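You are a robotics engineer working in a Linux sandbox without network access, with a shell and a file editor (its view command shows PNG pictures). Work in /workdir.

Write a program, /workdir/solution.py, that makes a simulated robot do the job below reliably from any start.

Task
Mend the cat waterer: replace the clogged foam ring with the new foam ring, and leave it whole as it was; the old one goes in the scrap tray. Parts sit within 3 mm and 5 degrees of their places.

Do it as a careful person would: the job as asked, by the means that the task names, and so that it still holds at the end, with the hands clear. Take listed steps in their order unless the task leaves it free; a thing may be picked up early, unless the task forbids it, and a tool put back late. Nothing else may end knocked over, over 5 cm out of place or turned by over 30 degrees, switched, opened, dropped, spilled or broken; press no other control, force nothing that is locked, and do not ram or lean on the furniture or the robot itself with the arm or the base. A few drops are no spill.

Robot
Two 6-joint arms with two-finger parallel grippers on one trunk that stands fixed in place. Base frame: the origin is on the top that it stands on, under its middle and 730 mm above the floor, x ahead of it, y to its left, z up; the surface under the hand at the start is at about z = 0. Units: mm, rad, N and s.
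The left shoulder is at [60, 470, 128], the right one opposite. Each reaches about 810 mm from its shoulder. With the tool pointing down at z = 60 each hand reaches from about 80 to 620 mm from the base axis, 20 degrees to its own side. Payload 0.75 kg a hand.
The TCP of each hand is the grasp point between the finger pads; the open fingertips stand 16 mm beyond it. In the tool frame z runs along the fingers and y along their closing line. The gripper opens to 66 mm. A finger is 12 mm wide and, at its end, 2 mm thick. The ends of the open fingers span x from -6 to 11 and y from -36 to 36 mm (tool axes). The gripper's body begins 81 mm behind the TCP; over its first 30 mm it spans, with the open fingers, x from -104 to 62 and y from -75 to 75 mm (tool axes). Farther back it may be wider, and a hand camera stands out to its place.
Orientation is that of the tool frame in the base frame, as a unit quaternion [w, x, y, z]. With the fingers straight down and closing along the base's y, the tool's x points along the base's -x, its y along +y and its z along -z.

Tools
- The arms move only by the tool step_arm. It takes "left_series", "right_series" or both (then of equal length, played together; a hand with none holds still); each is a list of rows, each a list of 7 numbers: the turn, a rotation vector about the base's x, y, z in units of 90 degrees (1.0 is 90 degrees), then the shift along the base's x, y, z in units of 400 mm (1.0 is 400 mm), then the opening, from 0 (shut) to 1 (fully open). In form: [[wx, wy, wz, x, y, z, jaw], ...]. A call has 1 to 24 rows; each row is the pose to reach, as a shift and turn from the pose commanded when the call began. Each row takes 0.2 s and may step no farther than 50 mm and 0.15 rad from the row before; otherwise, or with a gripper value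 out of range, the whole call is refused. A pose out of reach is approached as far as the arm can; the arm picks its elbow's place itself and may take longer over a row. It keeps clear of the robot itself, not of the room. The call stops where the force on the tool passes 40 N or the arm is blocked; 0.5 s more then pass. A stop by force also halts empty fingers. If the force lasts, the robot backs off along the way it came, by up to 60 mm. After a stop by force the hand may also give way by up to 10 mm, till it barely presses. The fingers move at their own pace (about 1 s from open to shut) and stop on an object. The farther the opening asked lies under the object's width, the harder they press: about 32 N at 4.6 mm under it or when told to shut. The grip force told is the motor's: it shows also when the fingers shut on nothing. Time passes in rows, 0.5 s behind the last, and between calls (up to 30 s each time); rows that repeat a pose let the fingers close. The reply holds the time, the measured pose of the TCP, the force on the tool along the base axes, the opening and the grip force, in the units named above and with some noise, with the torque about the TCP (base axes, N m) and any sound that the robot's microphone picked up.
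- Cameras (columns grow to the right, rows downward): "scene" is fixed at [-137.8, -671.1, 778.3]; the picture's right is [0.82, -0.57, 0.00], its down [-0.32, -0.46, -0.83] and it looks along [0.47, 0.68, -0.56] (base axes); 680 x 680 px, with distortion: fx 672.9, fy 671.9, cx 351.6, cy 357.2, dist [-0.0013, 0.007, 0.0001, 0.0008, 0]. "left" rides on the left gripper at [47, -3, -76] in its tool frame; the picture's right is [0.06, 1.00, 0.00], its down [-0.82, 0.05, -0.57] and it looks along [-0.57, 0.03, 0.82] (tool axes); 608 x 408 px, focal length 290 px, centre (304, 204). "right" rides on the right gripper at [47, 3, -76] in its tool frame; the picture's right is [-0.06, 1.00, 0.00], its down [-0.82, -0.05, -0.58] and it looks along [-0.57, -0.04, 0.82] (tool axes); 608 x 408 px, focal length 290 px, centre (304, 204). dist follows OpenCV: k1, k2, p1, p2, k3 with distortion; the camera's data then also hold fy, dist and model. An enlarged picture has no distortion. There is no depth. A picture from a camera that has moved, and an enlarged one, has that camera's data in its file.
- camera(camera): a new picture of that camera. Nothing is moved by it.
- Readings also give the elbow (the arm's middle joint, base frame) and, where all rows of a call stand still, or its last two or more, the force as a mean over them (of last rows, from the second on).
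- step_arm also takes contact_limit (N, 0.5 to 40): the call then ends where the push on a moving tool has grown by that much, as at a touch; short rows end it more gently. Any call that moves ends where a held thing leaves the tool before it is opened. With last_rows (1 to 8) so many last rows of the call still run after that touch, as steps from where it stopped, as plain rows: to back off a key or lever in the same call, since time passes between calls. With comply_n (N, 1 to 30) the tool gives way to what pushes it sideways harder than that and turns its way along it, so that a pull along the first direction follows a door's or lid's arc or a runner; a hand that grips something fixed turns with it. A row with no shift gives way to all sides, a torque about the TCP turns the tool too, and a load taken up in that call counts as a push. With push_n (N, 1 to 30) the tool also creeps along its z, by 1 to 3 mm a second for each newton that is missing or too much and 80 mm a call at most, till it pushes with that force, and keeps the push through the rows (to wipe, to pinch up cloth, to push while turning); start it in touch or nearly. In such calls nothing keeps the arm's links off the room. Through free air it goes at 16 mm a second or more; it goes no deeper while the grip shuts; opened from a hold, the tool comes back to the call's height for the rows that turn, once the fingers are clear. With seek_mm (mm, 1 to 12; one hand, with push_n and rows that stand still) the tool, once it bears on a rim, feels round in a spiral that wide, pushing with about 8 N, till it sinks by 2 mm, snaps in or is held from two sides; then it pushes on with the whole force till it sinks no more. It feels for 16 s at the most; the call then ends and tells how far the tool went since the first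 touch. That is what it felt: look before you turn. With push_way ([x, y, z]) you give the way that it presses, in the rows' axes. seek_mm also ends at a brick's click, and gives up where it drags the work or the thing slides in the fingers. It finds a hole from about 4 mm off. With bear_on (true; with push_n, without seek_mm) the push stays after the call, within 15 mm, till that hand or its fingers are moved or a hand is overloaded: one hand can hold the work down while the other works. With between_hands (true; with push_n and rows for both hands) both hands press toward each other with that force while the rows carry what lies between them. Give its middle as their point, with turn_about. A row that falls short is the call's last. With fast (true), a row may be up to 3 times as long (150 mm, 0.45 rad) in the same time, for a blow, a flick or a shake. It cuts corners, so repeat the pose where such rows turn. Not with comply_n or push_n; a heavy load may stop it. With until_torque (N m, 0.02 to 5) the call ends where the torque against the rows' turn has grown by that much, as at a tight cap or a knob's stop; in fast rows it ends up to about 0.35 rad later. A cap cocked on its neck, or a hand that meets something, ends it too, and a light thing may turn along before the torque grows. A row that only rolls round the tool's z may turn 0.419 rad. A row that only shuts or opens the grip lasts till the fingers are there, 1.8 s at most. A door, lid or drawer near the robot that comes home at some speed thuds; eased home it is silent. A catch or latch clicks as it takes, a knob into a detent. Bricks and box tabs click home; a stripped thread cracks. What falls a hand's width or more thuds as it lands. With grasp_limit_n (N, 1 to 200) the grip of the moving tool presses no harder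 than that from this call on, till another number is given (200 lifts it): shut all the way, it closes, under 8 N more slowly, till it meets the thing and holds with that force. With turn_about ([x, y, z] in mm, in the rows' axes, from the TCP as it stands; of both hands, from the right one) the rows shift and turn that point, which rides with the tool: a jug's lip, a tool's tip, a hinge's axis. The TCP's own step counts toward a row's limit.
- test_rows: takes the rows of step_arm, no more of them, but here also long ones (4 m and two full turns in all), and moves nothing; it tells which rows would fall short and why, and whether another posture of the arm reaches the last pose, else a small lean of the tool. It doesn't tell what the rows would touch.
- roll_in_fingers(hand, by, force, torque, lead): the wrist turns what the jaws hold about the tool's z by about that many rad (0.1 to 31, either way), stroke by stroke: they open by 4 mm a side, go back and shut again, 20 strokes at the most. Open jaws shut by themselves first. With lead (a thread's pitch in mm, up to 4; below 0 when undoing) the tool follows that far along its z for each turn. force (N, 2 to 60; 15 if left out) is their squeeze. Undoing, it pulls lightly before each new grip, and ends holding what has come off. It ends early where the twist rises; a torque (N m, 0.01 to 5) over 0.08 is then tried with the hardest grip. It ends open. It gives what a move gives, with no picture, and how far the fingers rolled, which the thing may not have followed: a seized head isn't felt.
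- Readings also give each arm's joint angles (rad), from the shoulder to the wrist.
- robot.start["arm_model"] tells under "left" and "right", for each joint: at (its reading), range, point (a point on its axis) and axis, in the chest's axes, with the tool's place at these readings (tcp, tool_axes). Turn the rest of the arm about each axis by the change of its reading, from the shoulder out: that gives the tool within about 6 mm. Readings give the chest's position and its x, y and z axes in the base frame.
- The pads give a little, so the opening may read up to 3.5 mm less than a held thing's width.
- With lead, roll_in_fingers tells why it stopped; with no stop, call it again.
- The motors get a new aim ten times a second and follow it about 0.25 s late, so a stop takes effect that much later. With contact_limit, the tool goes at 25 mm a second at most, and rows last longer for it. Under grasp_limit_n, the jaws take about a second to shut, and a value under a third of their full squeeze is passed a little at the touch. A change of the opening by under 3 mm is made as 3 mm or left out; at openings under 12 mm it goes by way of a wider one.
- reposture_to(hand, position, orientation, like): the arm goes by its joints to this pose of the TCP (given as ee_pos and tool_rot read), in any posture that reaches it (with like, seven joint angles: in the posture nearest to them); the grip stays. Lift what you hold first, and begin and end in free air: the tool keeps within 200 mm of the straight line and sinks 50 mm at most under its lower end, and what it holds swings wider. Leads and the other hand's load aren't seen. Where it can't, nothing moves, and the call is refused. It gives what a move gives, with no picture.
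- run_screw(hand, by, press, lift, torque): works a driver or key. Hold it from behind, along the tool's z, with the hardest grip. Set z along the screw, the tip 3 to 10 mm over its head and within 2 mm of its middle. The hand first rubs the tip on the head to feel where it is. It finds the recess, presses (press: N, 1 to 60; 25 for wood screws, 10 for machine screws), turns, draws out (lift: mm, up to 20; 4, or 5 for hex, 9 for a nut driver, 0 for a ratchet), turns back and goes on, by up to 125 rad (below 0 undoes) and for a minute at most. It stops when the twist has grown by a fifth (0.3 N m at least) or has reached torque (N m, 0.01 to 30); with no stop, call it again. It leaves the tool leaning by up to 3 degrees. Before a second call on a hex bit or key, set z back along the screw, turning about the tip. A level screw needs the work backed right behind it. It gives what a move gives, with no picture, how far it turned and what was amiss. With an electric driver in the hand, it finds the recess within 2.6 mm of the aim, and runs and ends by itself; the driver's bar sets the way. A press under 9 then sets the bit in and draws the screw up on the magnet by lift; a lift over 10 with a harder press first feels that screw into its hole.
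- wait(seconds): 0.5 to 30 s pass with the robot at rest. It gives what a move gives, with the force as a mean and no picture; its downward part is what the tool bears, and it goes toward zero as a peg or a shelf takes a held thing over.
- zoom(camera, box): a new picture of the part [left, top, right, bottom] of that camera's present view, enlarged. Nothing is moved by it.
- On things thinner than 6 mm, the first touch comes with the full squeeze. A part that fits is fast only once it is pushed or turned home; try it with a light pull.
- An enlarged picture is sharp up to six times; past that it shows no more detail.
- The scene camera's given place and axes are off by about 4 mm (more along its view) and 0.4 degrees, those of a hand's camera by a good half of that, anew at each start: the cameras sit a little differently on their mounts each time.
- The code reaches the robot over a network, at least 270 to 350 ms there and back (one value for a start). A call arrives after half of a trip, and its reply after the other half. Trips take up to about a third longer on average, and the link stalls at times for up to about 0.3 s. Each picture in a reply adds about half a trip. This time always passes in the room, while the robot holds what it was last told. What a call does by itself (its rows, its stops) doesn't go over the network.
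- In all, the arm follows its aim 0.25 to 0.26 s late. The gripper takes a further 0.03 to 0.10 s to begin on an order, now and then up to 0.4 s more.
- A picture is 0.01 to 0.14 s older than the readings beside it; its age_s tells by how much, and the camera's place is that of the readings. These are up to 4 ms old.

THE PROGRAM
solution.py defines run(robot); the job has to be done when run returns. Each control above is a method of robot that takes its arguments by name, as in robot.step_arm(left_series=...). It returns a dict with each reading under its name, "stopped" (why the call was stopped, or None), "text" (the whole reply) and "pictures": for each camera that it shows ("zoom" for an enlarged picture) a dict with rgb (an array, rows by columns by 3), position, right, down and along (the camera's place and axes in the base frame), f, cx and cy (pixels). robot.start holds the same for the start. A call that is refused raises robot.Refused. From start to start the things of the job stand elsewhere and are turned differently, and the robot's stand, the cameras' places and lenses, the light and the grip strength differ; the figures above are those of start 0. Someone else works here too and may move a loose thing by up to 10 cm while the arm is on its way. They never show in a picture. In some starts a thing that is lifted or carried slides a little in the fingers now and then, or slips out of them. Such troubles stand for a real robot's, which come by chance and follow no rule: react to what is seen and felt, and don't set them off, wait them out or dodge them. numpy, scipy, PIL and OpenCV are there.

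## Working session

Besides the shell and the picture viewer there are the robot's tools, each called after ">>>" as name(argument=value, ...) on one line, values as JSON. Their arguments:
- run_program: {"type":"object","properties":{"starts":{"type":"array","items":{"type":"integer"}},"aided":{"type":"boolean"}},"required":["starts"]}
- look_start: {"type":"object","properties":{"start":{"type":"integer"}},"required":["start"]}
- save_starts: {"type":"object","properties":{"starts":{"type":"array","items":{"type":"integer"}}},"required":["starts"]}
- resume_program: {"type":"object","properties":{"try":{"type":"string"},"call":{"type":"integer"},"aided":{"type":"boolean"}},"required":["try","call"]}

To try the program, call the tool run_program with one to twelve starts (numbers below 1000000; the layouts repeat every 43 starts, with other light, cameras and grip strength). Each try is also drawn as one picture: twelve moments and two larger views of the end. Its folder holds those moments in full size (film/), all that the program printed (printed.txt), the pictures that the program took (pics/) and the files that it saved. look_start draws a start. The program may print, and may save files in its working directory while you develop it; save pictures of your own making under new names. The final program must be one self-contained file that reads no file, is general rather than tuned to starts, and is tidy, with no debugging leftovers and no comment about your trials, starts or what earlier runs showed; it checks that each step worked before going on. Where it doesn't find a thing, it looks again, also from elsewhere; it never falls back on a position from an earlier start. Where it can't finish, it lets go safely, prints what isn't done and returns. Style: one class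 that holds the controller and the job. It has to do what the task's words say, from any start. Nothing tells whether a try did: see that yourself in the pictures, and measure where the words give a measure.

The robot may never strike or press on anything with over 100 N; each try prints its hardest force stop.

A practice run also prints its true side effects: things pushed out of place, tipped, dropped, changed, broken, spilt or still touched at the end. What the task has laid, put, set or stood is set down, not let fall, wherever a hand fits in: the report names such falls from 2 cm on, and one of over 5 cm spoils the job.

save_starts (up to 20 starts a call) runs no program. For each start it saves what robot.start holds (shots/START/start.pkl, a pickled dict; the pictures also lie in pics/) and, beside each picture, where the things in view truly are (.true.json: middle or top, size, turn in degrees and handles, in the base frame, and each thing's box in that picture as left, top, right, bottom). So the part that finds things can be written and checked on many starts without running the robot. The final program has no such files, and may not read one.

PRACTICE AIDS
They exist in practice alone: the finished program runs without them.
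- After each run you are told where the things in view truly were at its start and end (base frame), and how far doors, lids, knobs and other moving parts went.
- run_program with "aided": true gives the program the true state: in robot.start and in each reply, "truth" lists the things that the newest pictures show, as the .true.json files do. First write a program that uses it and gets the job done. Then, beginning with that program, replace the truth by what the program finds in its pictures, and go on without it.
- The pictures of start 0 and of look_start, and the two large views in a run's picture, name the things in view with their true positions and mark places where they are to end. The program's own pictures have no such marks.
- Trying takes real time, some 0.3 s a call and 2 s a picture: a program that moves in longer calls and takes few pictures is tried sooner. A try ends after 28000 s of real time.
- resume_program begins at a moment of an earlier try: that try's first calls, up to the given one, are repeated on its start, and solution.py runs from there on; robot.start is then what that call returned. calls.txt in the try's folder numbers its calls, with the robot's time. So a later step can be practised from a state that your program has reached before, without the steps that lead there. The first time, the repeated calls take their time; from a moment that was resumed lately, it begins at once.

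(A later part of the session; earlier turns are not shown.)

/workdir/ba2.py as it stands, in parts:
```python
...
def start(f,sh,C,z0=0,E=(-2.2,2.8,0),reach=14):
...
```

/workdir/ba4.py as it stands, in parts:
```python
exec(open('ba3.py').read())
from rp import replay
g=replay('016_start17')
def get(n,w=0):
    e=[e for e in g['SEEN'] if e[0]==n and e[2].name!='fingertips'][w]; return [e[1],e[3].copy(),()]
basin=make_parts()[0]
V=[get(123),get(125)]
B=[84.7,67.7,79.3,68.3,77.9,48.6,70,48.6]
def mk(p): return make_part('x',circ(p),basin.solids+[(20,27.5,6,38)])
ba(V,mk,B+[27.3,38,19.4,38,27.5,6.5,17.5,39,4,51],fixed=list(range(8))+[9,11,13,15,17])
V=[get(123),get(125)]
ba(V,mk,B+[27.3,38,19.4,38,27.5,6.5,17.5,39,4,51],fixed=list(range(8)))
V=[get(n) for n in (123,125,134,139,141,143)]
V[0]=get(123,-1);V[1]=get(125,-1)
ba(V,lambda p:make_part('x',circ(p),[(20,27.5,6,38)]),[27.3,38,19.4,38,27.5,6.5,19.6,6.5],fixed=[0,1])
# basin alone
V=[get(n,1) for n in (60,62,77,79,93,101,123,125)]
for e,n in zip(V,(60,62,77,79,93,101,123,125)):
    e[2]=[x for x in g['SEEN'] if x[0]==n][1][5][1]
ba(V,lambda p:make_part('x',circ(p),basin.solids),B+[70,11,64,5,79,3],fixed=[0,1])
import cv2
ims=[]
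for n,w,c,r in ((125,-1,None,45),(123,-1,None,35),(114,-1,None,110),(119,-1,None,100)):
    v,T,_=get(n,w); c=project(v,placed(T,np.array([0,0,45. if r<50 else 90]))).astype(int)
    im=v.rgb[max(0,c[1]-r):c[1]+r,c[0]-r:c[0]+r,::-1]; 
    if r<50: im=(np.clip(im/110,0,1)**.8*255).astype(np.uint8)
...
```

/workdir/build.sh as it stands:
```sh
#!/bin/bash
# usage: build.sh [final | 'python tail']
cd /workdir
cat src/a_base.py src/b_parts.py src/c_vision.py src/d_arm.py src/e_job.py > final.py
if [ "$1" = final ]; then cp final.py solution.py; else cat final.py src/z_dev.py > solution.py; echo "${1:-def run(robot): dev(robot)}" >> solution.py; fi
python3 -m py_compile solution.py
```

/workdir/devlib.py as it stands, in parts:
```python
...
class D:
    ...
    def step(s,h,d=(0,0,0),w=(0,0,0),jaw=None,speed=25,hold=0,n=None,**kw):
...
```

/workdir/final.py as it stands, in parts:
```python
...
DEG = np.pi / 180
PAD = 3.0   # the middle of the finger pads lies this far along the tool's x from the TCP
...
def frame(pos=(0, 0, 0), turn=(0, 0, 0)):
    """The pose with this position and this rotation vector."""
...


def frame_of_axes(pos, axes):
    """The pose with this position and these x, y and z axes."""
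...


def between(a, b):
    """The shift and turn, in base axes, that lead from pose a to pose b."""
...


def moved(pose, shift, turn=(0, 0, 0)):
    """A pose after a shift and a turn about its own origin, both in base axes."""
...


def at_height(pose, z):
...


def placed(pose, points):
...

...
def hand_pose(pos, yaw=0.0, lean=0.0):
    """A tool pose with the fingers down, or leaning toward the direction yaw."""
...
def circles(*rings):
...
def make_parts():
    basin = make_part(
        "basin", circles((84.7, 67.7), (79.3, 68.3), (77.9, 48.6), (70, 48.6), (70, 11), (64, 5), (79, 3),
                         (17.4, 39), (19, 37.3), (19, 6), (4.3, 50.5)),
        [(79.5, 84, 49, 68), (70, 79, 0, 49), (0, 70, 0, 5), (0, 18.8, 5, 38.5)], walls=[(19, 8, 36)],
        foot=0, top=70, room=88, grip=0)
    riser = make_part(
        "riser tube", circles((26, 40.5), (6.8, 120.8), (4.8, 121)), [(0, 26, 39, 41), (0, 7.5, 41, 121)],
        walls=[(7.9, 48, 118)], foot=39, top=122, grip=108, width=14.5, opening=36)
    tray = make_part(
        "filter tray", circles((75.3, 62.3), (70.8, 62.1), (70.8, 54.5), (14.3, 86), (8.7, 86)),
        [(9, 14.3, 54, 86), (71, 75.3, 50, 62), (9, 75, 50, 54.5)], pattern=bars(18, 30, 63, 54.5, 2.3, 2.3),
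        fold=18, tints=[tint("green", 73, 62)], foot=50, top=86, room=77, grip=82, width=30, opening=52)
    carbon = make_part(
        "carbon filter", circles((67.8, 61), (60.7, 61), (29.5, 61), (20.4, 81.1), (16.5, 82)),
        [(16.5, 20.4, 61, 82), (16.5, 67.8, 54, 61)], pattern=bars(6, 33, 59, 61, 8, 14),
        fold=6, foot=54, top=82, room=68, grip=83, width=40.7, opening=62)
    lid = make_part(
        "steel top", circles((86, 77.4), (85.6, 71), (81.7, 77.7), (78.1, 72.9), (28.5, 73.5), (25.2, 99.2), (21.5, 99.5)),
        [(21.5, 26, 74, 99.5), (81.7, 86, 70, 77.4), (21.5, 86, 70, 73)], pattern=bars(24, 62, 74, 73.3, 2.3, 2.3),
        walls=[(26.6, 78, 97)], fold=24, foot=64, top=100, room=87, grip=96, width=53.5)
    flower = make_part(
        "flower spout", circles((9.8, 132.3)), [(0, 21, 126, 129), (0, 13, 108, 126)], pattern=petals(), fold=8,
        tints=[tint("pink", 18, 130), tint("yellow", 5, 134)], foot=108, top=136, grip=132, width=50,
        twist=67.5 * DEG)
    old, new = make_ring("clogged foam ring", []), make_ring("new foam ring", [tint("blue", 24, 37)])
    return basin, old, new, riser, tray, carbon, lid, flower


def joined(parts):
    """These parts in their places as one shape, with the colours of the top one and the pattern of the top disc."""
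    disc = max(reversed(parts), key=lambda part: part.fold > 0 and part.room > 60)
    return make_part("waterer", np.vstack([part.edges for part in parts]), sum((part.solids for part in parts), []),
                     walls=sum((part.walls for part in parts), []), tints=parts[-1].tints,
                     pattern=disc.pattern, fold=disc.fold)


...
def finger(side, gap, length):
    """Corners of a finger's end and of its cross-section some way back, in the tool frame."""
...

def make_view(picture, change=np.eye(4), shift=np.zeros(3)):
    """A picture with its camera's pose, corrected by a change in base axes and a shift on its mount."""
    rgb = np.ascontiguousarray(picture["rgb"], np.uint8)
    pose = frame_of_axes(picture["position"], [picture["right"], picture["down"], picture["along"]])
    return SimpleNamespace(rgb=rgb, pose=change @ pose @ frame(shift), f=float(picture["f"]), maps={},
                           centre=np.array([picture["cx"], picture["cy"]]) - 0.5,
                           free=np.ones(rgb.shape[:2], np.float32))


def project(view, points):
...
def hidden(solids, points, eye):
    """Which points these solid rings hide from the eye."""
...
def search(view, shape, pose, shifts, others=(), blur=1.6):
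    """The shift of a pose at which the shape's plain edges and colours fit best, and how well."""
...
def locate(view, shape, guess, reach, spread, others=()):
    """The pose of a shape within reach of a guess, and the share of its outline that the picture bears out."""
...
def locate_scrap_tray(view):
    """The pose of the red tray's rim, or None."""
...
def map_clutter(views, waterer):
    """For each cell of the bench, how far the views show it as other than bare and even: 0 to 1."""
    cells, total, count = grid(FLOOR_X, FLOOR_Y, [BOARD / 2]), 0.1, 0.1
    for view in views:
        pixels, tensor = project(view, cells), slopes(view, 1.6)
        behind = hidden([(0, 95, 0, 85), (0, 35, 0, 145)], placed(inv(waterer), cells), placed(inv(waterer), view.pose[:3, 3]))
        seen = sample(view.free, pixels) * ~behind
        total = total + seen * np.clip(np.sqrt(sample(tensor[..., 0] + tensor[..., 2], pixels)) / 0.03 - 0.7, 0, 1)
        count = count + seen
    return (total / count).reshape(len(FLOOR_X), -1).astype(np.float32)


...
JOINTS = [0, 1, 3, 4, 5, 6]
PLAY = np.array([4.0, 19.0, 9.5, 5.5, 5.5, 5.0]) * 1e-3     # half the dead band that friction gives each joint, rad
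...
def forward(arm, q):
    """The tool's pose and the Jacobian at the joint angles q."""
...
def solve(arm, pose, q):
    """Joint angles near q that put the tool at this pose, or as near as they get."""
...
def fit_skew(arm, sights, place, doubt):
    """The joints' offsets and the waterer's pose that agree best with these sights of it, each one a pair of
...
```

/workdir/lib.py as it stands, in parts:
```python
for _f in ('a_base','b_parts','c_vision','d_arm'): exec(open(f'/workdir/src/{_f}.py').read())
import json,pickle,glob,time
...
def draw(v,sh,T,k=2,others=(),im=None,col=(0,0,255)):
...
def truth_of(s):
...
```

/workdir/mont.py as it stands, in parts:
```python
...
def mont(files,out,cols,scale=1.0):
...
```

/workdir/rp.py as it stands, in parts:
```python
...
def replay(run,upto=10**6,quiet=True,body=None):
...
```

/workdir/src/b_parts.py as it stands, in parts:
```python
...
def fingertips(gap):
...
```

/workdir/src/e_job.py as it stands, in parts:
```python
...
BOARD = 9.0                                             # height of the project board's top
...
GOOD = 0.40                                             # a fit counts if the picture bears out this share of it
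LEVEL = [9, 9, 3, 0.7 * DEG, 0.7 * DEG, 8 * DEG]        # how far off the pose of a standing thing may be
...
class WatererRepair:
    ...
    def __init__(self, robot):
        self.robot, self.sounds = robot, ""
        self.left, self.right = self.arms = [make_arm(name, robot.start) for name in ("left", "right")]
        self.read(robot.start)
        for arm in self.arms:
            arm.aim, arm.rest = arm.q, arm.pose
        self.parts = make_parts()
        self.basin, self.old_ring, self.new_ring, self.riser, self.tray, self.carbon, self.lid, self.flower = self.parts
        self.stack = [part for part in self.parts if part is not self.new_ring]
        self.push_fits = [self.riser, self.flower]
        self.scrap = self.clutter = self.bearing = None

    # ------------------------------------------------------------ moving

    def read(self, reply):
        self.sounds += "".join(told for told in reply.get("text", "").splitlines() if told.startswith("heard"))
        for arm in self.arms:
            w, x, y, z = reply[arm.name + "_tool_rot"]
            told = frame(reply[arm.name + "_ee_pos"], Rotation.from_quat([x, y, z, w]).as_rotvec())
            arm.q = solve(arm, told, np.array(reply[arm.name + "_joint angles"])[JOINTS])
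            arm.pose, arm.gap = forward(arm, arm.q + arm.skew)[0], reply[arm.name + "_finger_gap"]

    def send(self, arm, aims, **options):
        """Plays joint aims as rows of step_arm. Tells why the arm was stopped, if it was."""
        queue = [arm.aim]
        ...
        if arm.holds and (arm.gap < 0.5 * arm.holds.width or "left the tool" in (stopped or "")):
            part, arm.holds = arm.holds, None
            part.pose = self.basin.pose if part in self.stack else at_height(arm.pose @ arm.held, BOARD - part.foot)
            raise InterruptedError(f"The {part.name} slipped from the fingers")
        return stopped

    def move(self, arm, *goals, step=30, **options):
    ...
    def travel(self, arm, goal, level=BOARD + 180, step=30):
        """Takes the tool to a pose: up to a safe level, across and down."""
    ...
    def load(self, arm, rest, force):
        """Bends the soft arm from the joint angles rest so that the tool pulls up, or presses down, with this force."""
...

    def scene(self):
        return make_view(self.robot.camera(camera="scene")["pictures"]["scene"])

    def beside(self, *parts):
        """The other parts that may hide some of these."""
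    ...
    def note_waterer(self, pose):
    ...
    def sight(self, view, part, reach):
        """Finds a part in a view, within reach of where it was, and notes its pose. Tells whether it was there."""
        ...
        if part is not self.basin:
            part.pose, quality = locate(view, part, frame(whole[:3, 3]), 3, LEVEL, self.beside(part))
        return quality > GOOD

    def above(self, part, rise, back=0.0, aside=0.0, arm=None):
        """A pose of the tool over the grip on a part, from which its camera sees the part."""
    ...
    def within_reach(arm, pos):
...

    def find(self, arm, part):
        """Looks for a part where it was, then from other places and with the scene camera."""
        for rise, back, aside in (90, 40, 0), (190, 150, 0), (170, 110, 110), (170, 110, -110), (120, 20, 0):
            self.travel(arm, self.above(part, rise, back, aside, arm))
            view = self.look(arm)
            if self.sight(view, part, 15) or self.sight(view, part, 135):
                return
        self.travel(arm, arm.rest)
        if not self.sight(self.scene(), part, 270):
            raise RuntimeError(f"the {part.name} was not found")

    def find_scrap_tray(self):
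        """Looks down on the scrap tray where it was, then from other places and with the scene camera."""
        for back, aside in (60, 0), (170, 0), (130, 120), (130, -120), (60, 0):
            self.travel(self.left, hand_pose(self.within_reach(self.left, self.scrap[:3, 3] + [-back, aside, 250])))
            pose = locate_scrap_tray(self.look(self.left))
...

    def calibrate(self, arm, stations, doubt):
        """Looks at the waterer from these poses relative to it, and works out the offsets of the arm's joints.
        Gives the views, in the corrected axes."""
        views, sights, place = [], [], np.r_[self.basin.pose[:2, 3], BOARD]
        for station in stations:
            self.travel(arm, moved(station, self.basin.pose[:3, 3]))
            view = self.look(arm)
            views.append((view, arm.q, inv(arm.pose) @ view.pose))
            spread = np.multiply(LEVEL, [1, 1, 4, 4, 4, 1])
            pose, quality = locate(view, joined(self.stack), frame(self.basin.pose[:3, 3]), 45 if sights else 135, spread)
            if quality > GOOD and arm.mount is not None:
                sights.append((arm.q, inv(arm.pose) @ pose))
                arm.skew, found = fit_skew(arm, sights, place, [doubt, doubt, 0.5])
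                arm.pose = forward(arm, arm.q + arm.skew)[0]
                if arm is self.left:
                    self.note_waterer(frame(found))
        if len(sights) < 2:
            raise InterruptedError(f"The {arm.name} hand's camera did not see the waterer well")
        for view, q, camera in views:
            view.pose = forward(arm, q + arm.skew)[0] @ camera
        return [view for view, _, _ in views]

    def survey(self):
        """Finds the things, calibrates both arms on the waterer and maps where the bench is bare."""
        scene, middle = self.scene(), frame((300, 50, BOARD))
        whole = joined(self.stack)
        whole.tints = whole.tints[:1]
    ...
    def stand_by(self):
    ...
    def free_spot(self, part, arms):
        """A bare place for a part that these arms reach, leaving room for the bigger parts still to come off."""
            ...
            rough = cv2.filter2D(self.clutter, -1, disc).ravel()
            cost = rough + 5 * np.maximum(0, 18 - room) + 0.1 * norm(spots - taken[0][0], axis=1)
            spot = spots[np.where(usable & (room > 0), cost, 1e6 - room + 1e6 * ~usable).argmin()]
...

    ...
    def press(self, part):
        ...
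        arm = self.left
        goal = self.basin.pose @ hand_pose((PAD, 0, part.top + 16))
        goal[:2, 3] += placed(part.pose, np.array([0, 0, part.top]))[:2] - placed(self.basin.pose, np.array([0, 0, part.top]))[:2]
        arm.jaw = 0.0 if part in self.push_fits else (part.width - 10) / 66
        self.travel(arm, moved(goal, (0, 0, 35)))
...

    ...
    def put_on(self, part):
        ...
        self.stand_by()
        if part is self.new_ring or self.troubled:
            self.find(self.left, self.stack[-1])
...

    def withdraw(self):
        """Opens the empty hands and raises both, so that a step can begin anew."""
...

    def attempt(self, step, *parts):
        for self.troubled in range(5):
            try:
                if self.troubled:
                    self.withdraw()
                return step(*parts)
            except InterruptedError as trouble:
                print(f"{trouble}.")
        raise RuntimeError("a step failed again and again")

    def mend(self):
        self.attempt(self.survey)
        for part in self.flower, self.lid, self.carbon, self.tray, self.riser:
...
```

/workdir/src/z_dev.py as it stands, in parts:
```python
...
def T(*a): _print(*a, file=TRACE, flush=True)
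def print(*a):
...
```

View /workdir/m.png

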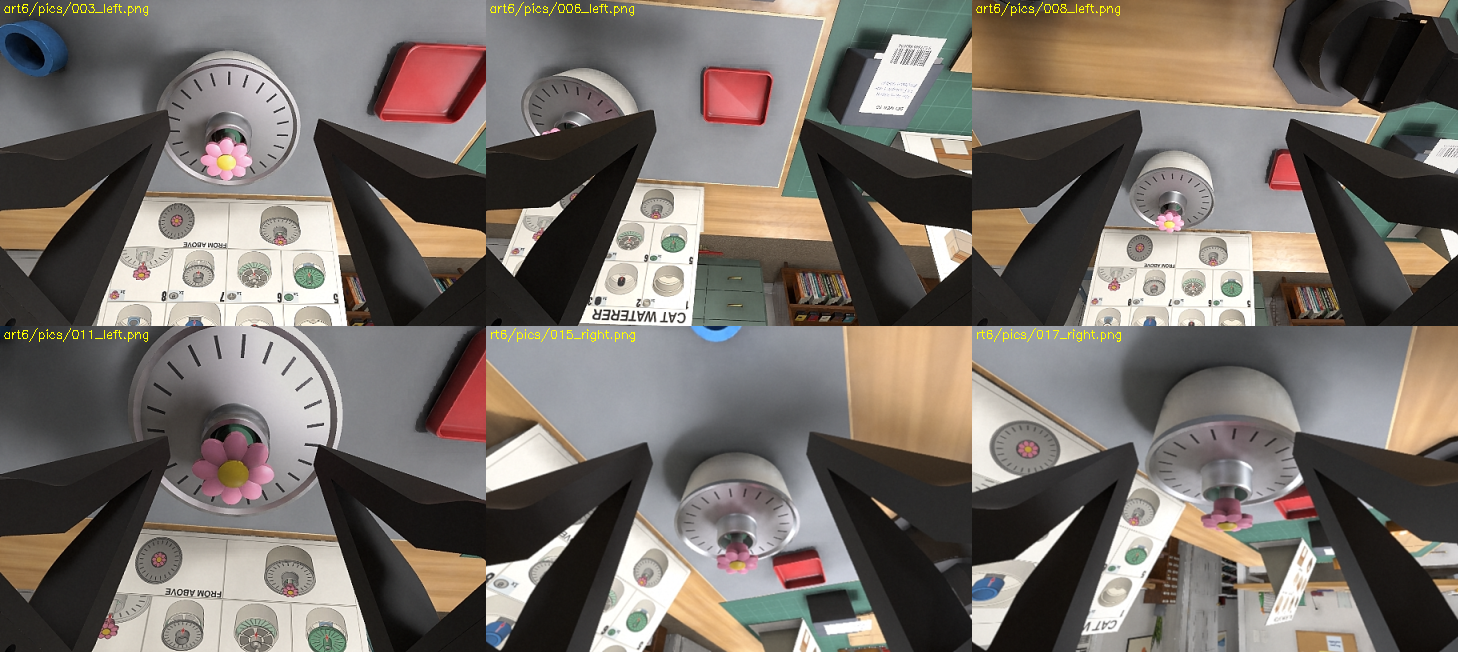

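```bash
cd /workdir && cat > t_tip.py <<'EOF'
exec(open('lib.py').read())
import sys
ims=[]
for s in range(8):
    log=pickle.load(open(f'runs/024_start{s}/log.pkl','rb'))
    last=None; out={'left':[],'right':[]}
    for n,(name,kw,r) in enumerate(log[:24]):
        if 'left_ee_pos' in r: last=r
        for h in ('left','right'):
            p=r['pictures'].get(h)
            if p is None or last[h+'_finger_gap']<65: continue
            p={**p,'rgb':cv2.imdecode(p['png'],1)}
            w,x,y,z=last[h+'_tool_rot']; T=frame(last[h+'_ee_pos'],Rotation.from_quat([x,y,z,w]).as_rotvec())
            v=make_view(p); sh=fingertips(last[h+'_finger_gap'])
            seen,q=locate(v,sh,T,8,[4,4,9,1e-4,1e-4,1e-4])
            m=between(seen,T)[:3]@v.pose[:3,:3]
            out[h].append('%s %.2f'%(m.round(1),q))
            if (s,n,h) in ((6,12,'right'),(0,3,'left'),(0,5,'left'),(1,3,'left')):
                ims.append(draw(v,sh,seen,3)[330:600,500:1350])
    for h in out: print(s,h,' '.join(out[h][:6]))
mont(ims,'m.png',2,1.0)
EOF
python3 t_tip.py | sed 's/  */ /g'
```

```text
0 left [0.7 0.6 0.2] 0.58 [ 1.7 0.7 -0.2] 0.58 [-0.6 1. 0.1] 0.71 [2.1 1.6 0.6] 0.60 [ 1.4 -0.2 -0.9] 0.54 [ 1.9 0.5 -0.8] 0.58
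0 right [ 1.2 3.2 -4.5] 0.64 [ 0.2 2.5 -4.9] 0.76 [ 1.1 3.8 -4.6] 0.62
1 left [ 0.5 -0.5 1.6] 0.73 [1.5 0.3 0.8] 0.56 [-0.7 -0.5 2. ] 0.74 [1.1 0.2 2.1] 0.70 [ 0.6 -0.9 0.6] 0.65 [-0.1 -0.5 2.4] 0.72
1 right [ 1.7 -1.5 -0.3] 0.72
2 left [ 0.8 -0.3 -3.2] 0.76 [ 2.8 -0.1 -2.9] 0.67 [-0.1 -0.6 -2.9] 0.71 [ 1.6 0.1 -2.9] 0.76 [ 1.2 -0.9 -3.5] 0.67 [ 1.7 -0. -3.4] 0.71
2 right [ 0.4 0.5 -1.6] 0.76 [ 0.2 0.5 -2.3] 0.65 [ 0.6 0.9 -1.4] 0.72
3 left [ 1.4 0.6 -4.3] 0.72 [ 1.9 0.5 -4.5] 0.71 [-0.2 0.2 -4. ] 0.74 [ 2.1 1. -3.8] 0.66 [ 1.6 0.3 -5. ] 0.71 [ 1.9 0.4 -4.7] 0.64
3 right [3.3 0.6 0.4] 0.72 [ 3. 0.1 -0.6] 0.72 [3.4 1.2 0.3] 0.72
4 left [ 0.8 -3.1 2.2] 0.73 [ 1.7 -3.1 2.5] 0.72 [ 0.1 -3.3 2.4] 0.70 [ 1.8 -2.4 2.4] 0.71 [ 1.5 -3.9 1.7] 0.69 [ 1.6 -3.7 1.7] 0.73
4 right [0.1 1.1 0.8] 0.77 [-0. 0.1 -0.4] 0.69 [-0.1 1. 0.8] 0.68
5 left [ 2.2 -1.2 4.4] 0.63 [ 2.7 -1.2 4.3] 0.58 [ 1.4 -1.3 4.4] 0.69 [ 2.7 -0.6 4.7] 0.62 [ 2.5 -1.9 3.4] 0.64 [ 3.2 -1.5 3.3] 0.61
5 right [ 1.7 1.7 -2.2] 0.76 [ 2.1 0.7 -3.2] 0.71 [ 1.7 2.1 -2.7] 0.68
6 left [ 1.2 -0.1 -4. ] 0.74 [ 2.1 -0. -4.4] 0.75 [ 0.2 0. -3.9] 0.63 [ 2. -0.1 -3. ] 0.77 [ 1.6 -0.8 -4.6] 0.74 [ 1.3 0.1 -4.1] 0.72
6 right [1. 1.1 2.5] 0.56 [1.1 0.3 1.7] 0.54 [1.2 3. 2.3] 0.53
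7 left [-0.3 1.7 -1.5] 0.73 [ 0.8 1.6 -1.4] 0.74 [-1.3 1.7 -0.9] 0.75 [ 0.7 2.9 -0.4] 0.70 [ 0.3 1.5 -2.7] 0.66 [ 0.7 1.9 -2.3] 0.73
7 right [0.7 4. 2.3] 0.72 [0.2 4. 1.4] 0.72 [0.4 4.8 1.8] 0.72
```

View /workdir/m.png

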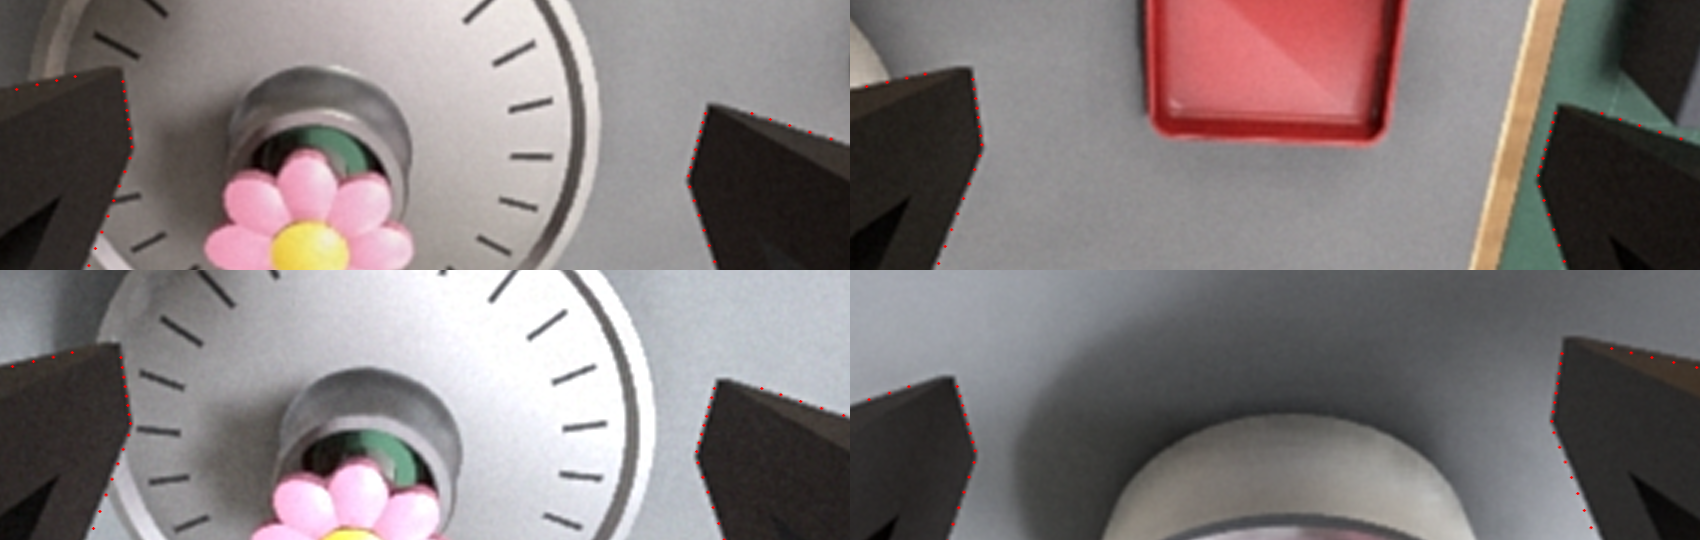

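```bash
cd /workdir && cat > t_cam.py <<'EOF'
exec(open('lib.py').read())
for s in (0,6):
    log=pickle.load(open(f'runs/024_start{s}/log.pkl','rb'))
    last=None
    for n,(name,kw,r) in enumerate(log[:50]):
        if 'left_ee_pos' in r: last=r
        for h in ('left','right'):
            p=r['pictures'].get(h)
            if p is None: continue
            p={**p,'rgb':cv2.imdecode(p['png'],1)}
            w,x,y,z=last[h+'_tool_rot']; T=frame(last[h+'_ee_pos'],Rotation.from_quat([x,y,z,w]).as_rotvec())
            v=make_view(p); M=inv(T)@v.pose
            print(s,n,name,h,M[:3,3],np.degrees(Rotation.from_matrix(M[:3,:3]).as_rotvec()),p.get('age_s'), 'left_ee_pos' in r)
print(r.keys(), log[3][2].keys(), log[3][2]['text'], log[3][2]['pictures']['left'].keys())
EOF
python3 t_cam.py
```

```text
0 0 start left [ 46.56  -3.64 -76.05] [-28.   -26.36  83.75] 0.037 True
0 0 start right [ 47.23   2.23 -74.04] [-26.77 -28.48  90.4 ] 0.042 True
0 3 camera left [ 46.39  -4.72 -75.8 ] [-28.   -26.32  83.76] 0.029 False
0 5 camera left [ 46.85  -2.81 -75.94] [-28.12 -26.21  83.55] 0.026 False
0 7 camera left [ 47.3   -5.08 -76.01] [-27.92 -26.31  83.76] 0.031 False
0 9 camera left [ 45.23  -4.36 -75.6 ] [-27.97 -26.3   83.7 ] 0.013 False
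0 12 camera right [ 46.88   2.67 -74.01] [-27.05 -28.38  90.03] 0.043 False
0 14 camera right [ 47.96   2.26 -73.43] [-26.95 -28.56  90.31] 0.034 False
0 17 camera left [ 45.94  -4.89 -75.65] [-28.11 -26.42  83.64] 0.045 False
0 24 camera left [ 46.12  -4.25 -75.76] [-27.94 -26.44  83.52] 0.045 False
0 34 camera left [ 46.24  -3.74 -75.89] [-28.1  -26.37  83.73] 0.023 False
0 40 camera left [ 46.4   -4.05 -73.94] [-28.21 -26.44  83.67] 0.035 False
0 45 camera left [ 46.48  -3.71 -76.14] [-28.16 -26.37  83.71] 0.014 False
0 47 camera left [ 46.18  -3.64 -76.15] [-27.86 -26.27  83.77] 0.037 False
0 49 camera left [ 45.71  -3.84 -75.49] [-27.96 -26.33  83.75] 0.017 False
6 0 start left [ 46.61  -3.85 -75.65] [-28.17 -26.53  83.62] 0.046 True
6 0 start right [ 47.45   1.91 -73.93] [-26.95 -28.55  90.09] 0.044 True
6 3 camera left [ 46.23  -4.61 -75.42] [-28.03 -26.5   83.64] 0.038 False
6 5 camera left [ 46.58  -2.93 -75.96] [-28.06 -26.44  83.33] 0.046 False
6 7 camera left [ 47.13  -4.23 -76.54] [-27.93 -26.7   83.61] 0.051 False
6 9 camera left [ 45.65  -4.22 -75.54] [-28.14 -26.51  83.53] 0.05 False
6 12 camera right [ 46.61   1.94 -73.93] [-26.94 -28.6   90.08] 0.033 False
6 14 camera right [ 48.46   1.89 -73.21] [-26.76 -28.48  90.14] 0.032 False
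6 21 camera left [ 46.61  -3.97 -75.48] [-28.14 -26.47  83.52] 0.043 False
6 29 camera left [ 47.48  -3.61 -75.61] [-28.14 -26.47  83.68] 0.043 False
6 31 camera left [ 47.61  -2.83 -76.5 ] [-28.32 -26.43  83.25] 0.045 False
6 39 camera left [ 45.74  -5.09 -75.57] [-28.07 -26.45  83.54] 0.051 False
6 41 camera left [ 46.37  -3.07 -76.17] [-28.06 -26.42  83.31] 0.051 False
6 43 camera left [ 47.01  -5.01 -75.71] [-28.14 -26.51  83.64] 0.023 False
6 45 camera left [ 45.47  -3.97 -75.43] [-28.23 -26.48  83.51] 0.027 False
6 48 camera right [ 47.43   2.11 -75.41] [-26.71 -28.5   90.09] 0.045 False
dict_keys(['stopped', 'text', 'time', 'left_ee_pos', 'left_tool_rot', 'left_force', 'left_ft_torque', 'left_finger_gap', 'left_grip_force', 'left_joint angles', 'left_elbow', 'right_ee_pos', 'right_tool_rot', 'right_force', 'right_ft_torque', 'right_finger_gap', 'right_grip_force', 'right_joint angles', 'right_elbow', "right joints allow a turn about the tool's z of", 'chest position', 'chest axes', 'truth', 'pictures']) dict_keys(['stopped', 'text', 'taken', 'truth', 'pictures']) taken dict_keys(['position', 'right', 'down', 'along', 'f', 'cx', 'cy', 'age_s', 'png'])
```

```bash
cd /workdir && cat > t_spot.py <<'EOF'
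from rp import *
import sys
ims=[]
for run in sys.argv[1:]:
    g=replay(run,body=lambda j:j.survey()); j=g['JOB']
    if j.clutter is None: continue
    im=cv2.cvtColor((255-200*j.clutter.clip(0,1)).astype(np.uint8),cv2.COLOR_GRAY2BGR); im=cv2.resize(im,None,fx=3,fy=3,interpolation=cv2.INTER_NEAREST)
    def c(p,r,col): cv2.circle(im,(int((p[1]-g['FLOOR_Y'][0])/5*3),int((p[0]-g['FLOOR_X'][0])/5*3)),int(r/5*3),col,2)
    c(j.basin.pose[:3,3],85,(255,0,0)); c(j.new_ring.pose[:3,3],28,(255,0,0)); c(j.scrap[:3,3],70,(255,0,0)); c(j.left.points[0],525,(0,200,0))
    for p in j.flower,j.lid,j.carbon,j.tray,j.riser:
        j.stack.remove(p); p.pose=j.free_spot(p,[j.left]); c(p.pose[:3,3],p.room,(0,0,255)); print(p.name,p.pose[:2,3],end=' ')
    print(); cv2.putText(im,run,(3,14),0,.5,(0,0,255),1); ims.append(im)
mont(ims,'m.png',3,1.0)
EOF
python3 t_spot.py 024_start0 024_start2 024_start3 024_start4 024_start5 024_start7
```

```text
flower spout [120. 120.] steel top [455. 330.] carbon filter [255. 280.] filter tray [ 95. 265.] riser tube [230.  65.] 
flower spout [225.  50.] steel top [455. 315.] carbon filter [240. 275.] filter tray [ 90. 195.] riser tube [440. 470.] 
flower spout [265.  25.] steel top [455. 330.] carbon filter [240. 280.] filter tray [100. 180.] riser tube [435. 485.] 
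flower spout [430. 490.] steel top [460. 335.] carbon filter [240. 280.] filter tray [100. 190.] riser tube [130.  45.] 
flower spout [265.  15.] steel top [455. 320.] carbon filter [245. 280.] filter tray [ 95. 215.] riser tube [130.  70.] 
flower spout [480. 490.] steel top [455. 335.] carbon filter [240. 285.] filter tray [ 95. 210.] riser tube [125.  65.] 
```

View /workdir/m.png

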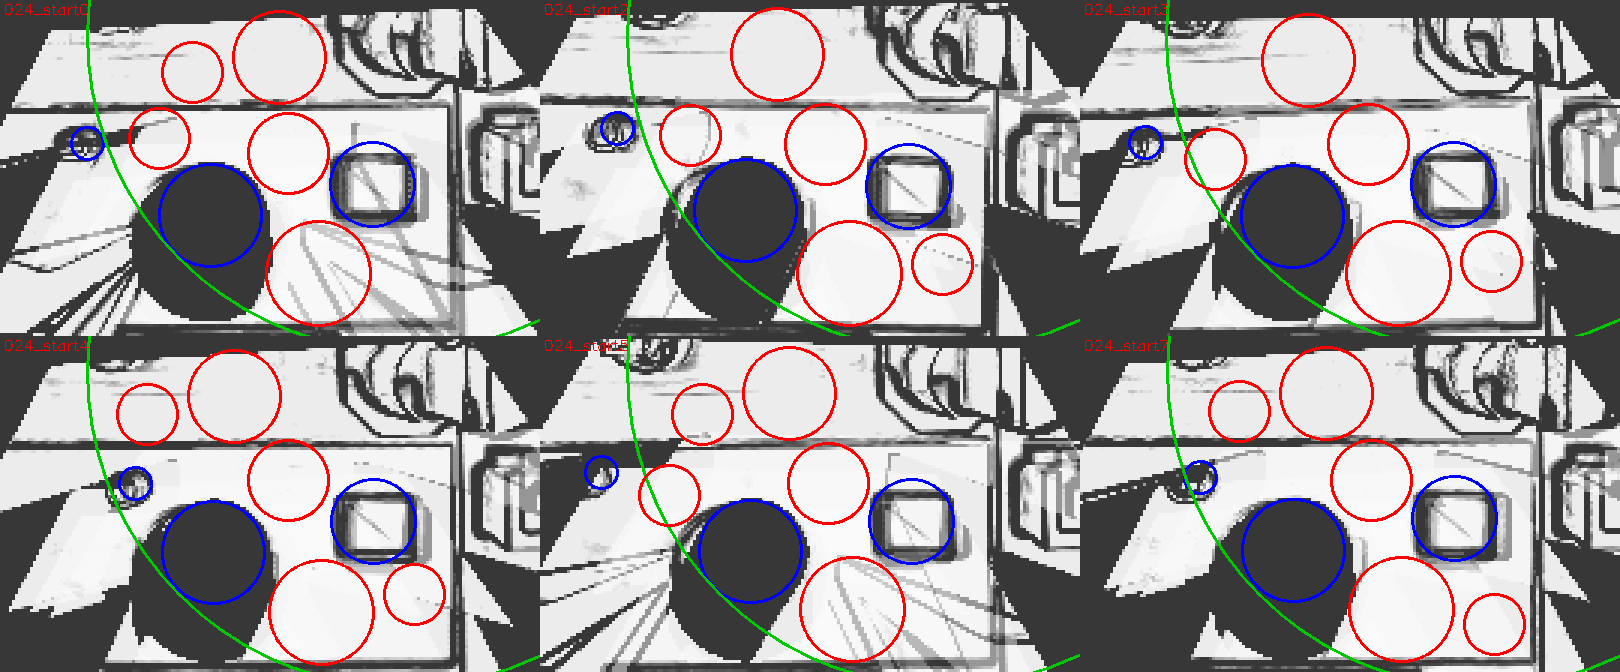

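```bash
cd /workdir && python3 - <<'EOF'
import re
def sub(path, old, new):
    s=open(path).read(); assert s.count(old)==1,(path,old[:60],s.count(old)); open(path,'w').write(s.replace(old,new))
def method(name,new,path='src/e_job.py'):
    s=open(path).read()
    m=re.search(r'    def %s\(.*?\n(?=\n    (def |@|# ---)|\n\ndef )'%name,s,re.S); assert m,name
    open(path,'w').write(s[:m.start()]+new.strip('\n')+'\n'+s[m.end():])
open('ed.py','w').write('''import re
def sub(path, old, new):
    s=open(path).read(); assert s.count(old)==1,(path,old[:60],s.count(old)); open(path,'w').write(s.replace(old,new))
def method(name,new,path='src/e_job.py'):
    s=open(path).read()
    m=re.search(r'    def %s\\(.*?\\n(?=\\n    (def |@|# ---)|\\n\\ndef )'%name,s,re.S); assert m,name
    open(path,'w').write(s[:m.start()]+new.strip('\\n')+'\\n'+s[m.end():])
def func(name,new,path):
    s=open(path).read()
    m=re.search(r'^def %s\\(.*?\\n(?=\\n\\n|\\Z)'%name,s,re.S|re.M); assert m,name
    open(path,'w').write(s[:m.start()]+new.strip('\\n')+'\\n'+s[m.end():])
A,B,C,D,E=['src/'+n+'.py' for n in ('a_base','b_parts','c_vision','d_arm','e_job')]
''')
EOF
python3 - <<'EOF'
import os; os.chdir('/workdir')
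from ed import *
sub(C,'''def make_view(picture, change=np.eye(4), shift=np.zeros(3)):
    """A picture with its camera's pose, corrected by a change in base axes and a shift on its mount."""''','''def make_view(picture):
    """A picture with its camera's pose, and a mask of the pixels that count."""''')
sub(C,"pose=change @ pose @ frame(shift), f=","pose=pose, f=")
sub(B,"tints=parts[-1].tints,","tints=parts[-1].tints[:1],")
sub(B,'''        "steel top", circles((86, 77.4), (85.6, 71), (81.7, 77.7), (78.1, 72.9), (28.5, 73.5), (25.2, 99.2), (21.5, 99.5)),
''','''        "steel top", circles((86, 77.4), (85.6, 71), (81.7, 77.7), (78.1, 72.9), (28.5, 73.5), (25.2, 99.2),
                             (21.5, 99.5)),
''')
sub(C,'''        behind = hidden([(0, 95, 0, 85), (0, 35, 0, 145)], placed(inv(waterer), cells), placed(inv(waterer), view.pose[:3, 3]))
''','''        behind = hidden([(0, 95, 0, 85), (0, 35, 0, 145)], cells - waterer[:3, 3], (view.pose - waterer)[:3, 3])
''')
func('make_arm','''
def told_pose(reply, name):
    w, x, y, z = reply[name + "_tool_rot"]
    return frame(reply[name + "_ee_pos"], Rotation.from_quat([x, y, z, w]).as_rotvec())


def make_arm(name, start):
    """An arm's geometry and state. Its true joint angles are q + skew; to rest at q it is aimed at q + sag,
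    give or take the play. Its camera is told to be at one pose on the tool, and truly lies off that by mount."""
    model, chest = start["arm_model"][name], np.array(start["chest position"])
    axes = np.array(model["axis"])[JOINTS]
    return SimpleNamespace(
        name=name, zero=np.array(model["at"])[JOINTS], axes=axes / norm(axes, axis=1, keepdims=True),
        points=np.array(model["point"])[JOINTS] + chest, tool=frame_of_axes(model["tcp"] + chest, model["tool_axes"]),
        camera=inv(told_pose(start, name)) @ make_view(start["pictures"][name]).pose, mount=np.zeros(3),
        skew=np.zeros(6), play=PLAY.copy(), sag=np.zeros(6), way=np.zeros(6), jaw=1.0, holds=None)
''',D)
method('read','''
    def read(self, reply):
        self.sounds += "".join(told for told in reply.get("text", "").splitlines() if told.startswith("heard"))
        for arm in self.arms if "left_ee_pos" in reply else ():
            arm.q = solve(arm, told_pose(reply, arm.name), np.array(reply[arm.name + "_joint angles"])[JOINTS])
            arm.pose, arm.gap = forward(arm, arm.q + arm.skew)[0], reply[arm.name + "_finger_gap"]
''')
method('look','''
    def picture(self, camera):
        reply = self.robot.camera(camera=camera)
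        self.read(reply)
        return make_view(reply["pictures"][camera])

    def look(self, arm, masked=True):
        """A view from a hand's camera, in true base axes and with the fingers masked."""
        view = self.picture(arm.name)
        arm.q = solve(arm, view.pose @ inv(arm.camera), arm.q)      # the arm settles a little after its last reading
        arm.pose = forward(arm, arm.q + arm.skew)[0]
        view.pose = arm.pose @ frame(arm.mount) @ arm.camera
        for side in (-1, 1) if masked else ():
            hull = cv2.convexHull(project(view, placed(arm.pose, finger(side, arm.gap, 75))).round().astype(np.int32))
            cv2.fillConvexPoly(view.free, hull, 0)
            cv2.polylines(view.free, [hull], True, 0, 8)
        return view

    def align_camera(self, arm):
        """Works out from the fingertips in its picture where the camera sits on its mount."""
        view = self.look(arm, masked=False)
        seen, quality = locate(view, fingertips(arm.gap), arm.pose, 8, [4, 4, 9, 1e-4, 1e-4, 1e-4])
        if quality > GOOD:
            arm.mount = arm.mount + between(seen, arm.pose)[:3] @ arm.pose[:3, :3]
        return quality > GOOD
''')
sub(E,'''    def scene(self):
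        return make_view(self.robot.camera(camera="scene")["pictures"]["scene"])

''','')
s=open(E).read().replace('self.scene()','self.picture("scene")'); open(E,'w').write(s)
sub(E,'''            part.pose, quality = locate(view, part, frame(whole[:3, 3]), 3, LEVEL, self.beside(part))
        return quality > GOOD
''','''            pose, quality = locate(view, part, frame(whole[:3, 3]), 3, LEVEL, self.beside(part))
            part.pose = pose if quality > GOOD else whole
        return quality > GOOD
''')
method('calibrate','''
    def calibrate(self, arm, stations, doubt):
        """Looks at the waterer from these poses relative to it, and works out the offsets of the arm's joints.
        Gives the views, in the corrected axes."""
        views, sights, place, aligned = [], [], np.r_[self.basin.pose[:2, 3], BOARD], False
        for station in stations:
            self.travel(arm, moved(station, self.basin.pose[:3, 3]))
            aligned = aligned or self.align_camera(arm)
            view = self.look(arm)
            views.append((view, arm.q))
            guess, spread = frame(self.basin.pose[:3, 3]), np.multiply(LEVEL, [1, 1, 4, 4, 4, 1])
            pose, quality = locate(view, joined(self.stack), guess, 45 if sights else 135, spread)
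            if quality > GOOD and aligned:
                if not sights and norm(pose[:2, 3] - place[:2]) > 45:       # it has been moved
                    place, doubt = np.r_[pose[:2, 3], BOARD], 30
                sights.append((arm.q, inv(arm.pose) @ pose))
                arm.skew, found = fit_skew(arm, sights, place, [doubt, doubt, 0.5])
                arm.pose = forward(arm, arm.q + arm.skew)[0]
                if arm is self.left:
                    self.note_waterer(frame(found))
        if len(sights) < 2:
            raise InterruptedError(f"The {arm.name} hand's camera did not see the waterer well")
        for view, q in views:
            view.pose = forward(arm, q + arm.skew)[0] @ frame(arm.mount) @ arm.camera
        return [view for view, _ in views]
''')
method('survey','''
    def overviews(self):
        """Views of the whole bench: from the scene camera, with the arms out of its way, then from the left hand."""
        for arm in self.arms:
            if norm(between(arm.pose, arm.rest)[:3]) > 40:
                self.travel(arm, arm.rest)
        yield self.picture("scene")
        for x, y in (250, 250), (220, 100), (250, 450), (110, 200), (380, 330):
            self.travel(self.left, hand_pose((x, y, 330)))
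            yield self.look(self.left)

    def discover(self, shape, foot, least):
        """Searches the whole bench for a standing thing."""
        for view in self.overviews():
            pose, quality = locate(view, shape, frame((280, 130, BOARD - foot)), 400, LEVEL)
            if quality > least:
                return pose
        raise RuntimeError(f"the {shape.name} was not found")

    def survey(self):
        """Finds the things, calibrates both arms on the waterer and maps where the bench is bare."""
        self.note_waterer(frame(self.discover(joined(self.stack), 0, 0.25)[:3, 3]))
        self.new_ring.pose = self.discover(self.new_ring, self.new_ring.foot, GOOD)
        self.scrap = self.discover_scrap_tray()
        views = self.calibrate(self.left, [hand_pose((-80, 20, 250)), hand_pose((-40, 210, 320)),
                                           hand_pose((-290, 50, 340)), hand_pose((-30, 0, 180))], 8)
        for view in views:
            pose = locate_scrap_tray(view)
            self.scrap = self.scrap if pose is None else pose
        self.clutter = map_clutter(views, self.basin.pose)
        self.travel(self.left, self.above(self.basin, 300, 80, 150))
        self.calibrate(self.right, [hand_pose((-70, -190, 230), 70 * DEG, 10 * DEG),
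                                    hand_pose((-60, -130, 170), 65 * DEG, 30 * DEG)], 1)
        self.stand_by()
''')
method('find','''
    def find(self, arm, part):
        """Looks for a part where it was, then from other places, then all over the bench."""
        for lost in False, True:
            if lost and part in self.stack:
                self.note_waterer(self.discover(joined(self.stack), 0, 0.3))
            elif lost:
                part.pose = self.discover(part, part.foot, GOOD)
            for rise, back, aside in (90, 40, 0), (190, 150, 0), (170, 110, 110), (170, 110, -110), (120, 20, 0):
                self.travel(arm, self.above(part, rise, back, aside, arm))
                view = self.look(arm)
                if self.sight(view, part, 15) or self.sight(view, part, 135):
                    return
        raise RuntimeError(f"the {part.name} was not found")
''')
method('find_scrap_tray','''
    def discover_scrap_tray(self):
        for view in self.overviews():
            pose = locate_scrap_tray(view)
            if pose is not None:
                return pose
        raise RuntimeError("the scrap tray was not found")

    def find_scrap_tray(self):
        """Looks down on the scrap tray where it was, then from other places, then all over the bench."""
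        for back, aside in (60, 0), (170, 0), (130, 120), (130, -120):
            self.travel(self.left, hand_pose(self.within_reach(self.left, self.scrap[:3, 3] + [-back, aside, 250])))
            pose = locate_scrap_tray(self.look(self.left))
            if pose is not None:
                break
        self.scrap = self.discover_scrap_tray() if pose is None else pose
''')
sub(E,"+ 0.1 * norm(spots - taken[0][0], axis=1)","+ 0.2 * norm(spots - taken[0][0], axis=1)")
sub(E,'''            part, arm.holds = arm.holds, None
            part.pose = self.basin.pose if part in self.stack else at_height(arm.pose @ arm.held, BOARD - part.foot)
            raise InterruptedError(f"The {part.name} slipped from the fingers")
        return stopped
''','''            self.note_slip(arm)
        return stopped

    def note_slip(self, arm):
        """Takes it that what the hand held lies below it, in the waterer or on the bench."""
        part, arm.holds = arm.holds, None
        part.pose = at_height(arm.pose @ arm.held, BOARD - part.foot)
        if norm(between(part.pose, self.basin.pose)[:2]) < 20:
            part.pose = self.basin.pose
            self.stack += [part] * (part not in self.stack)
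        raise InterruptedError(f"The {part.name} slipped from the fingers")
''')
sub(E,'''        goal = self.basin.pose @ hand_pose((PAD, 0, part.top + 16))
        goal[:2, 3] += placed(part.pose, np.array([0, 0, part.top]))[:2] - placed(self.basin.pose, np.array([0, 0, part.top]))[:2]
''','''        top = frame((0, 0, part.top))
        off = between(self.basin.pose @ top, part.pose @ top)[:3] * [1, 1, 0]
        goal = moved(self.basin.pose @ top @ hand_pose((PAD, 0, 16)), off)
''')
sub(E,"if part is self.new_ring or self.troubled:","if part is self.new_ring or self.retrying:")
sub(E,"self.scrap = self.clutter = self.bearing = None","self.scrap = self.clutter = self.bearing = None\n        self.retrying = False")
method('attempt','''
    def attempt(self, step, *parts):
        for count in range(6):
            self.retrying = count > 0
            try:
                if self.retrying:
                    self.withdraw()
                return step(*parts)
            except (InterruptedError, self.robot.Refused) as trouble:
                print(f"{trouble}.")
        raise RuntimeError("a step failed again and again")
''')
EOF
sed -i 's/a.mount, .play./a.mount, "play"/' src/z_dev.py; ./build.sh; grep -n "limits" final.py; cat > t_disc.py <<'EOF'
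exec(open('lib.py').read())
P=make_parts(); basin,old,new,riser,tray,carbon,lid,flower=P; W=joined([basin,old,riser,tray,carbon,lid,flower])
for s in range(45):
    st=pickle.load(open(f'shots/{s}/start.pkl','rb')); v=make_view(st['pictures']['scene']); T=truth_of(s); t0=time.time()
    p,q=locate(v,W,frame((280,130,9)),400,LEVEL); p2,q2=locate(v,new,frame((280,130,3)),400,LEVEL); p3=locate_scrap_tray(v)
    e=lambda p,n:round(norm(p[:2,3]-T[n]['centre'][:2])) if n in T and p is not None else ('nt' if p is not None else None)
    print(s,'W',e(p,'waterer basin'),'%.2f'%q,'R',e(p2,'new foam ring'),'%.2f'%q2,'T',e(p3,'scrap tray'),'%.1fs'%(time.time()-t0),end=' | ' if s%4<3 else '\n')
EOF
python3 t_disc.py
```

```text
Traceback (most recent call last):
  File "/workdir/t_disc.py", line 5, in <module>
    p,q=locate(v,W,frame((280,130,9)),400,LEVEL); p2,q2=locate(v,new,frame((280,130,3)),400,LEVEL); p3=locate_scrap_tray(v)
                                          ^^^^^
NameError: name 'LEVEL' is not defined
```

```bash
cd /workdir && sed -i "s/'d_arm')/'d_arm','e_job')/" lib.py && python3 t_disc.py
```

```text
0 W 2 0.53 R 6 0.80 T 11 1.3s | 1 W 0 0.55 R 2 0.74 T 5 1.4s | 2 W 17 0.65 R 16 0.75 T 18 1.4s | 3 W 10 0.48 R 8 0.75 T None 1.5s
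4 W 7 0.52 R 7 0.69 T 6 1.4s | 5 W 10 0.53 R 10 0.71 T 10 1.3s | 6 W 11 0.65 R 9 0.77 T 15 1.5s | 7 W 16 0.53 R 16 0.74 T 16 1.2s
8 W 7 0.56 R 7 0.75 T 10 1.3s | 9 W 5 0.54 R 6 0.71 T 6 1.3s | 10 W 4 0.62 R 3 0.75 T 8 1.5s | 11 W 1 0.58 R 2 0.71 T None 1.2s
12 W 20 0.58 R 18 0.66 T 26 1.2s | 13 W 8 0.56 R 6 0.72 T None 1.6s | 14 W 5 0.57 R 3 0.74 T 9 1.2s | 15 W 9 0.54 R 10 0.76 T None 1.2s
16 W 16 0.53 R 17 0.71 T 17 1.1s | 17 W 6 0.58 R 3 0.80 T 11 1.4s | 18 W 8 0.52 R 5 0.70 T 24 1.2s | 19 W 4 0.54 R 1 0.77 T None 1.1s
20 W 1 0.45 R 2 0.81 T 4 1.5s | 21 W 5 0.59 R 4 0.72 T 8 1.5s | 22 W 10 0.53 R 10 0.71 T 9 1.3s | 23 W 10 0.55 R 10 0.73 T 6 1.1s
24 W 8 0.57 R 9 0.72 T None 1.1s | 25 W 1 0.50 R 2 0.76 T 7 1.1s | 26 W 4 0.59 R 4 0.80 T 3 1.3s | 27 W 14 0.56 R 14 0.74 T None 1.2s
28 W 11 0.55 R 11 0.73 T 13 1.1s | 29 W 3 0.51 R 4 0.70 T 5 1.1s | 30 W 21 0.54 R 16 0.50 T 29 1.4s | 31 W 2 0.54 R 2 0.73 T 8 1.4s
32 W 2 0.55 R 3 0.75 T 2 1.2s | 33 W 6 0.63 R 7 0.78 T 14 1.5s | 34 W 11 0.61 R 11 0.72 T 18 1.2s | 35 W 9 0.57 R 7 0.74 T 16 1.4s
36 W 7 0.60 R 4 0.77 T 13 1.5s | 37 W 4 0.53 R 4 0.82 T None 1.5s | 38 W 3 0.63 R 6 0.82 T 4 1.6s | 39 W 190 0.11 R 13 0.74 T None 1.0s
40 W 8 0.62 R 9 0.66 T None 1.4s | 41 W 1 0.60 R 4 0.70 T None 1.3s | 42 W 3 0.54 R 3 0.73 T 6 1.0s | 43 W 6 0.56 R 7 0.76 T 10 1.3s
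44 W 4 0.54 R 2 0.72 T 12 1.1s | 
```

```bash
cd /workdir && python3 - <<'EOF'
import cv2
from mont import mont
ims=[cv2.resize(cv2.imread(f'shots/{s}/pics/000_scene.png')[230:560,150:480],None,fx=1.5,fy=1.5) for s in (39,30,3)]
mont(ims,'m.png',3,1.0)
EOF
```

```text
(no output)
```

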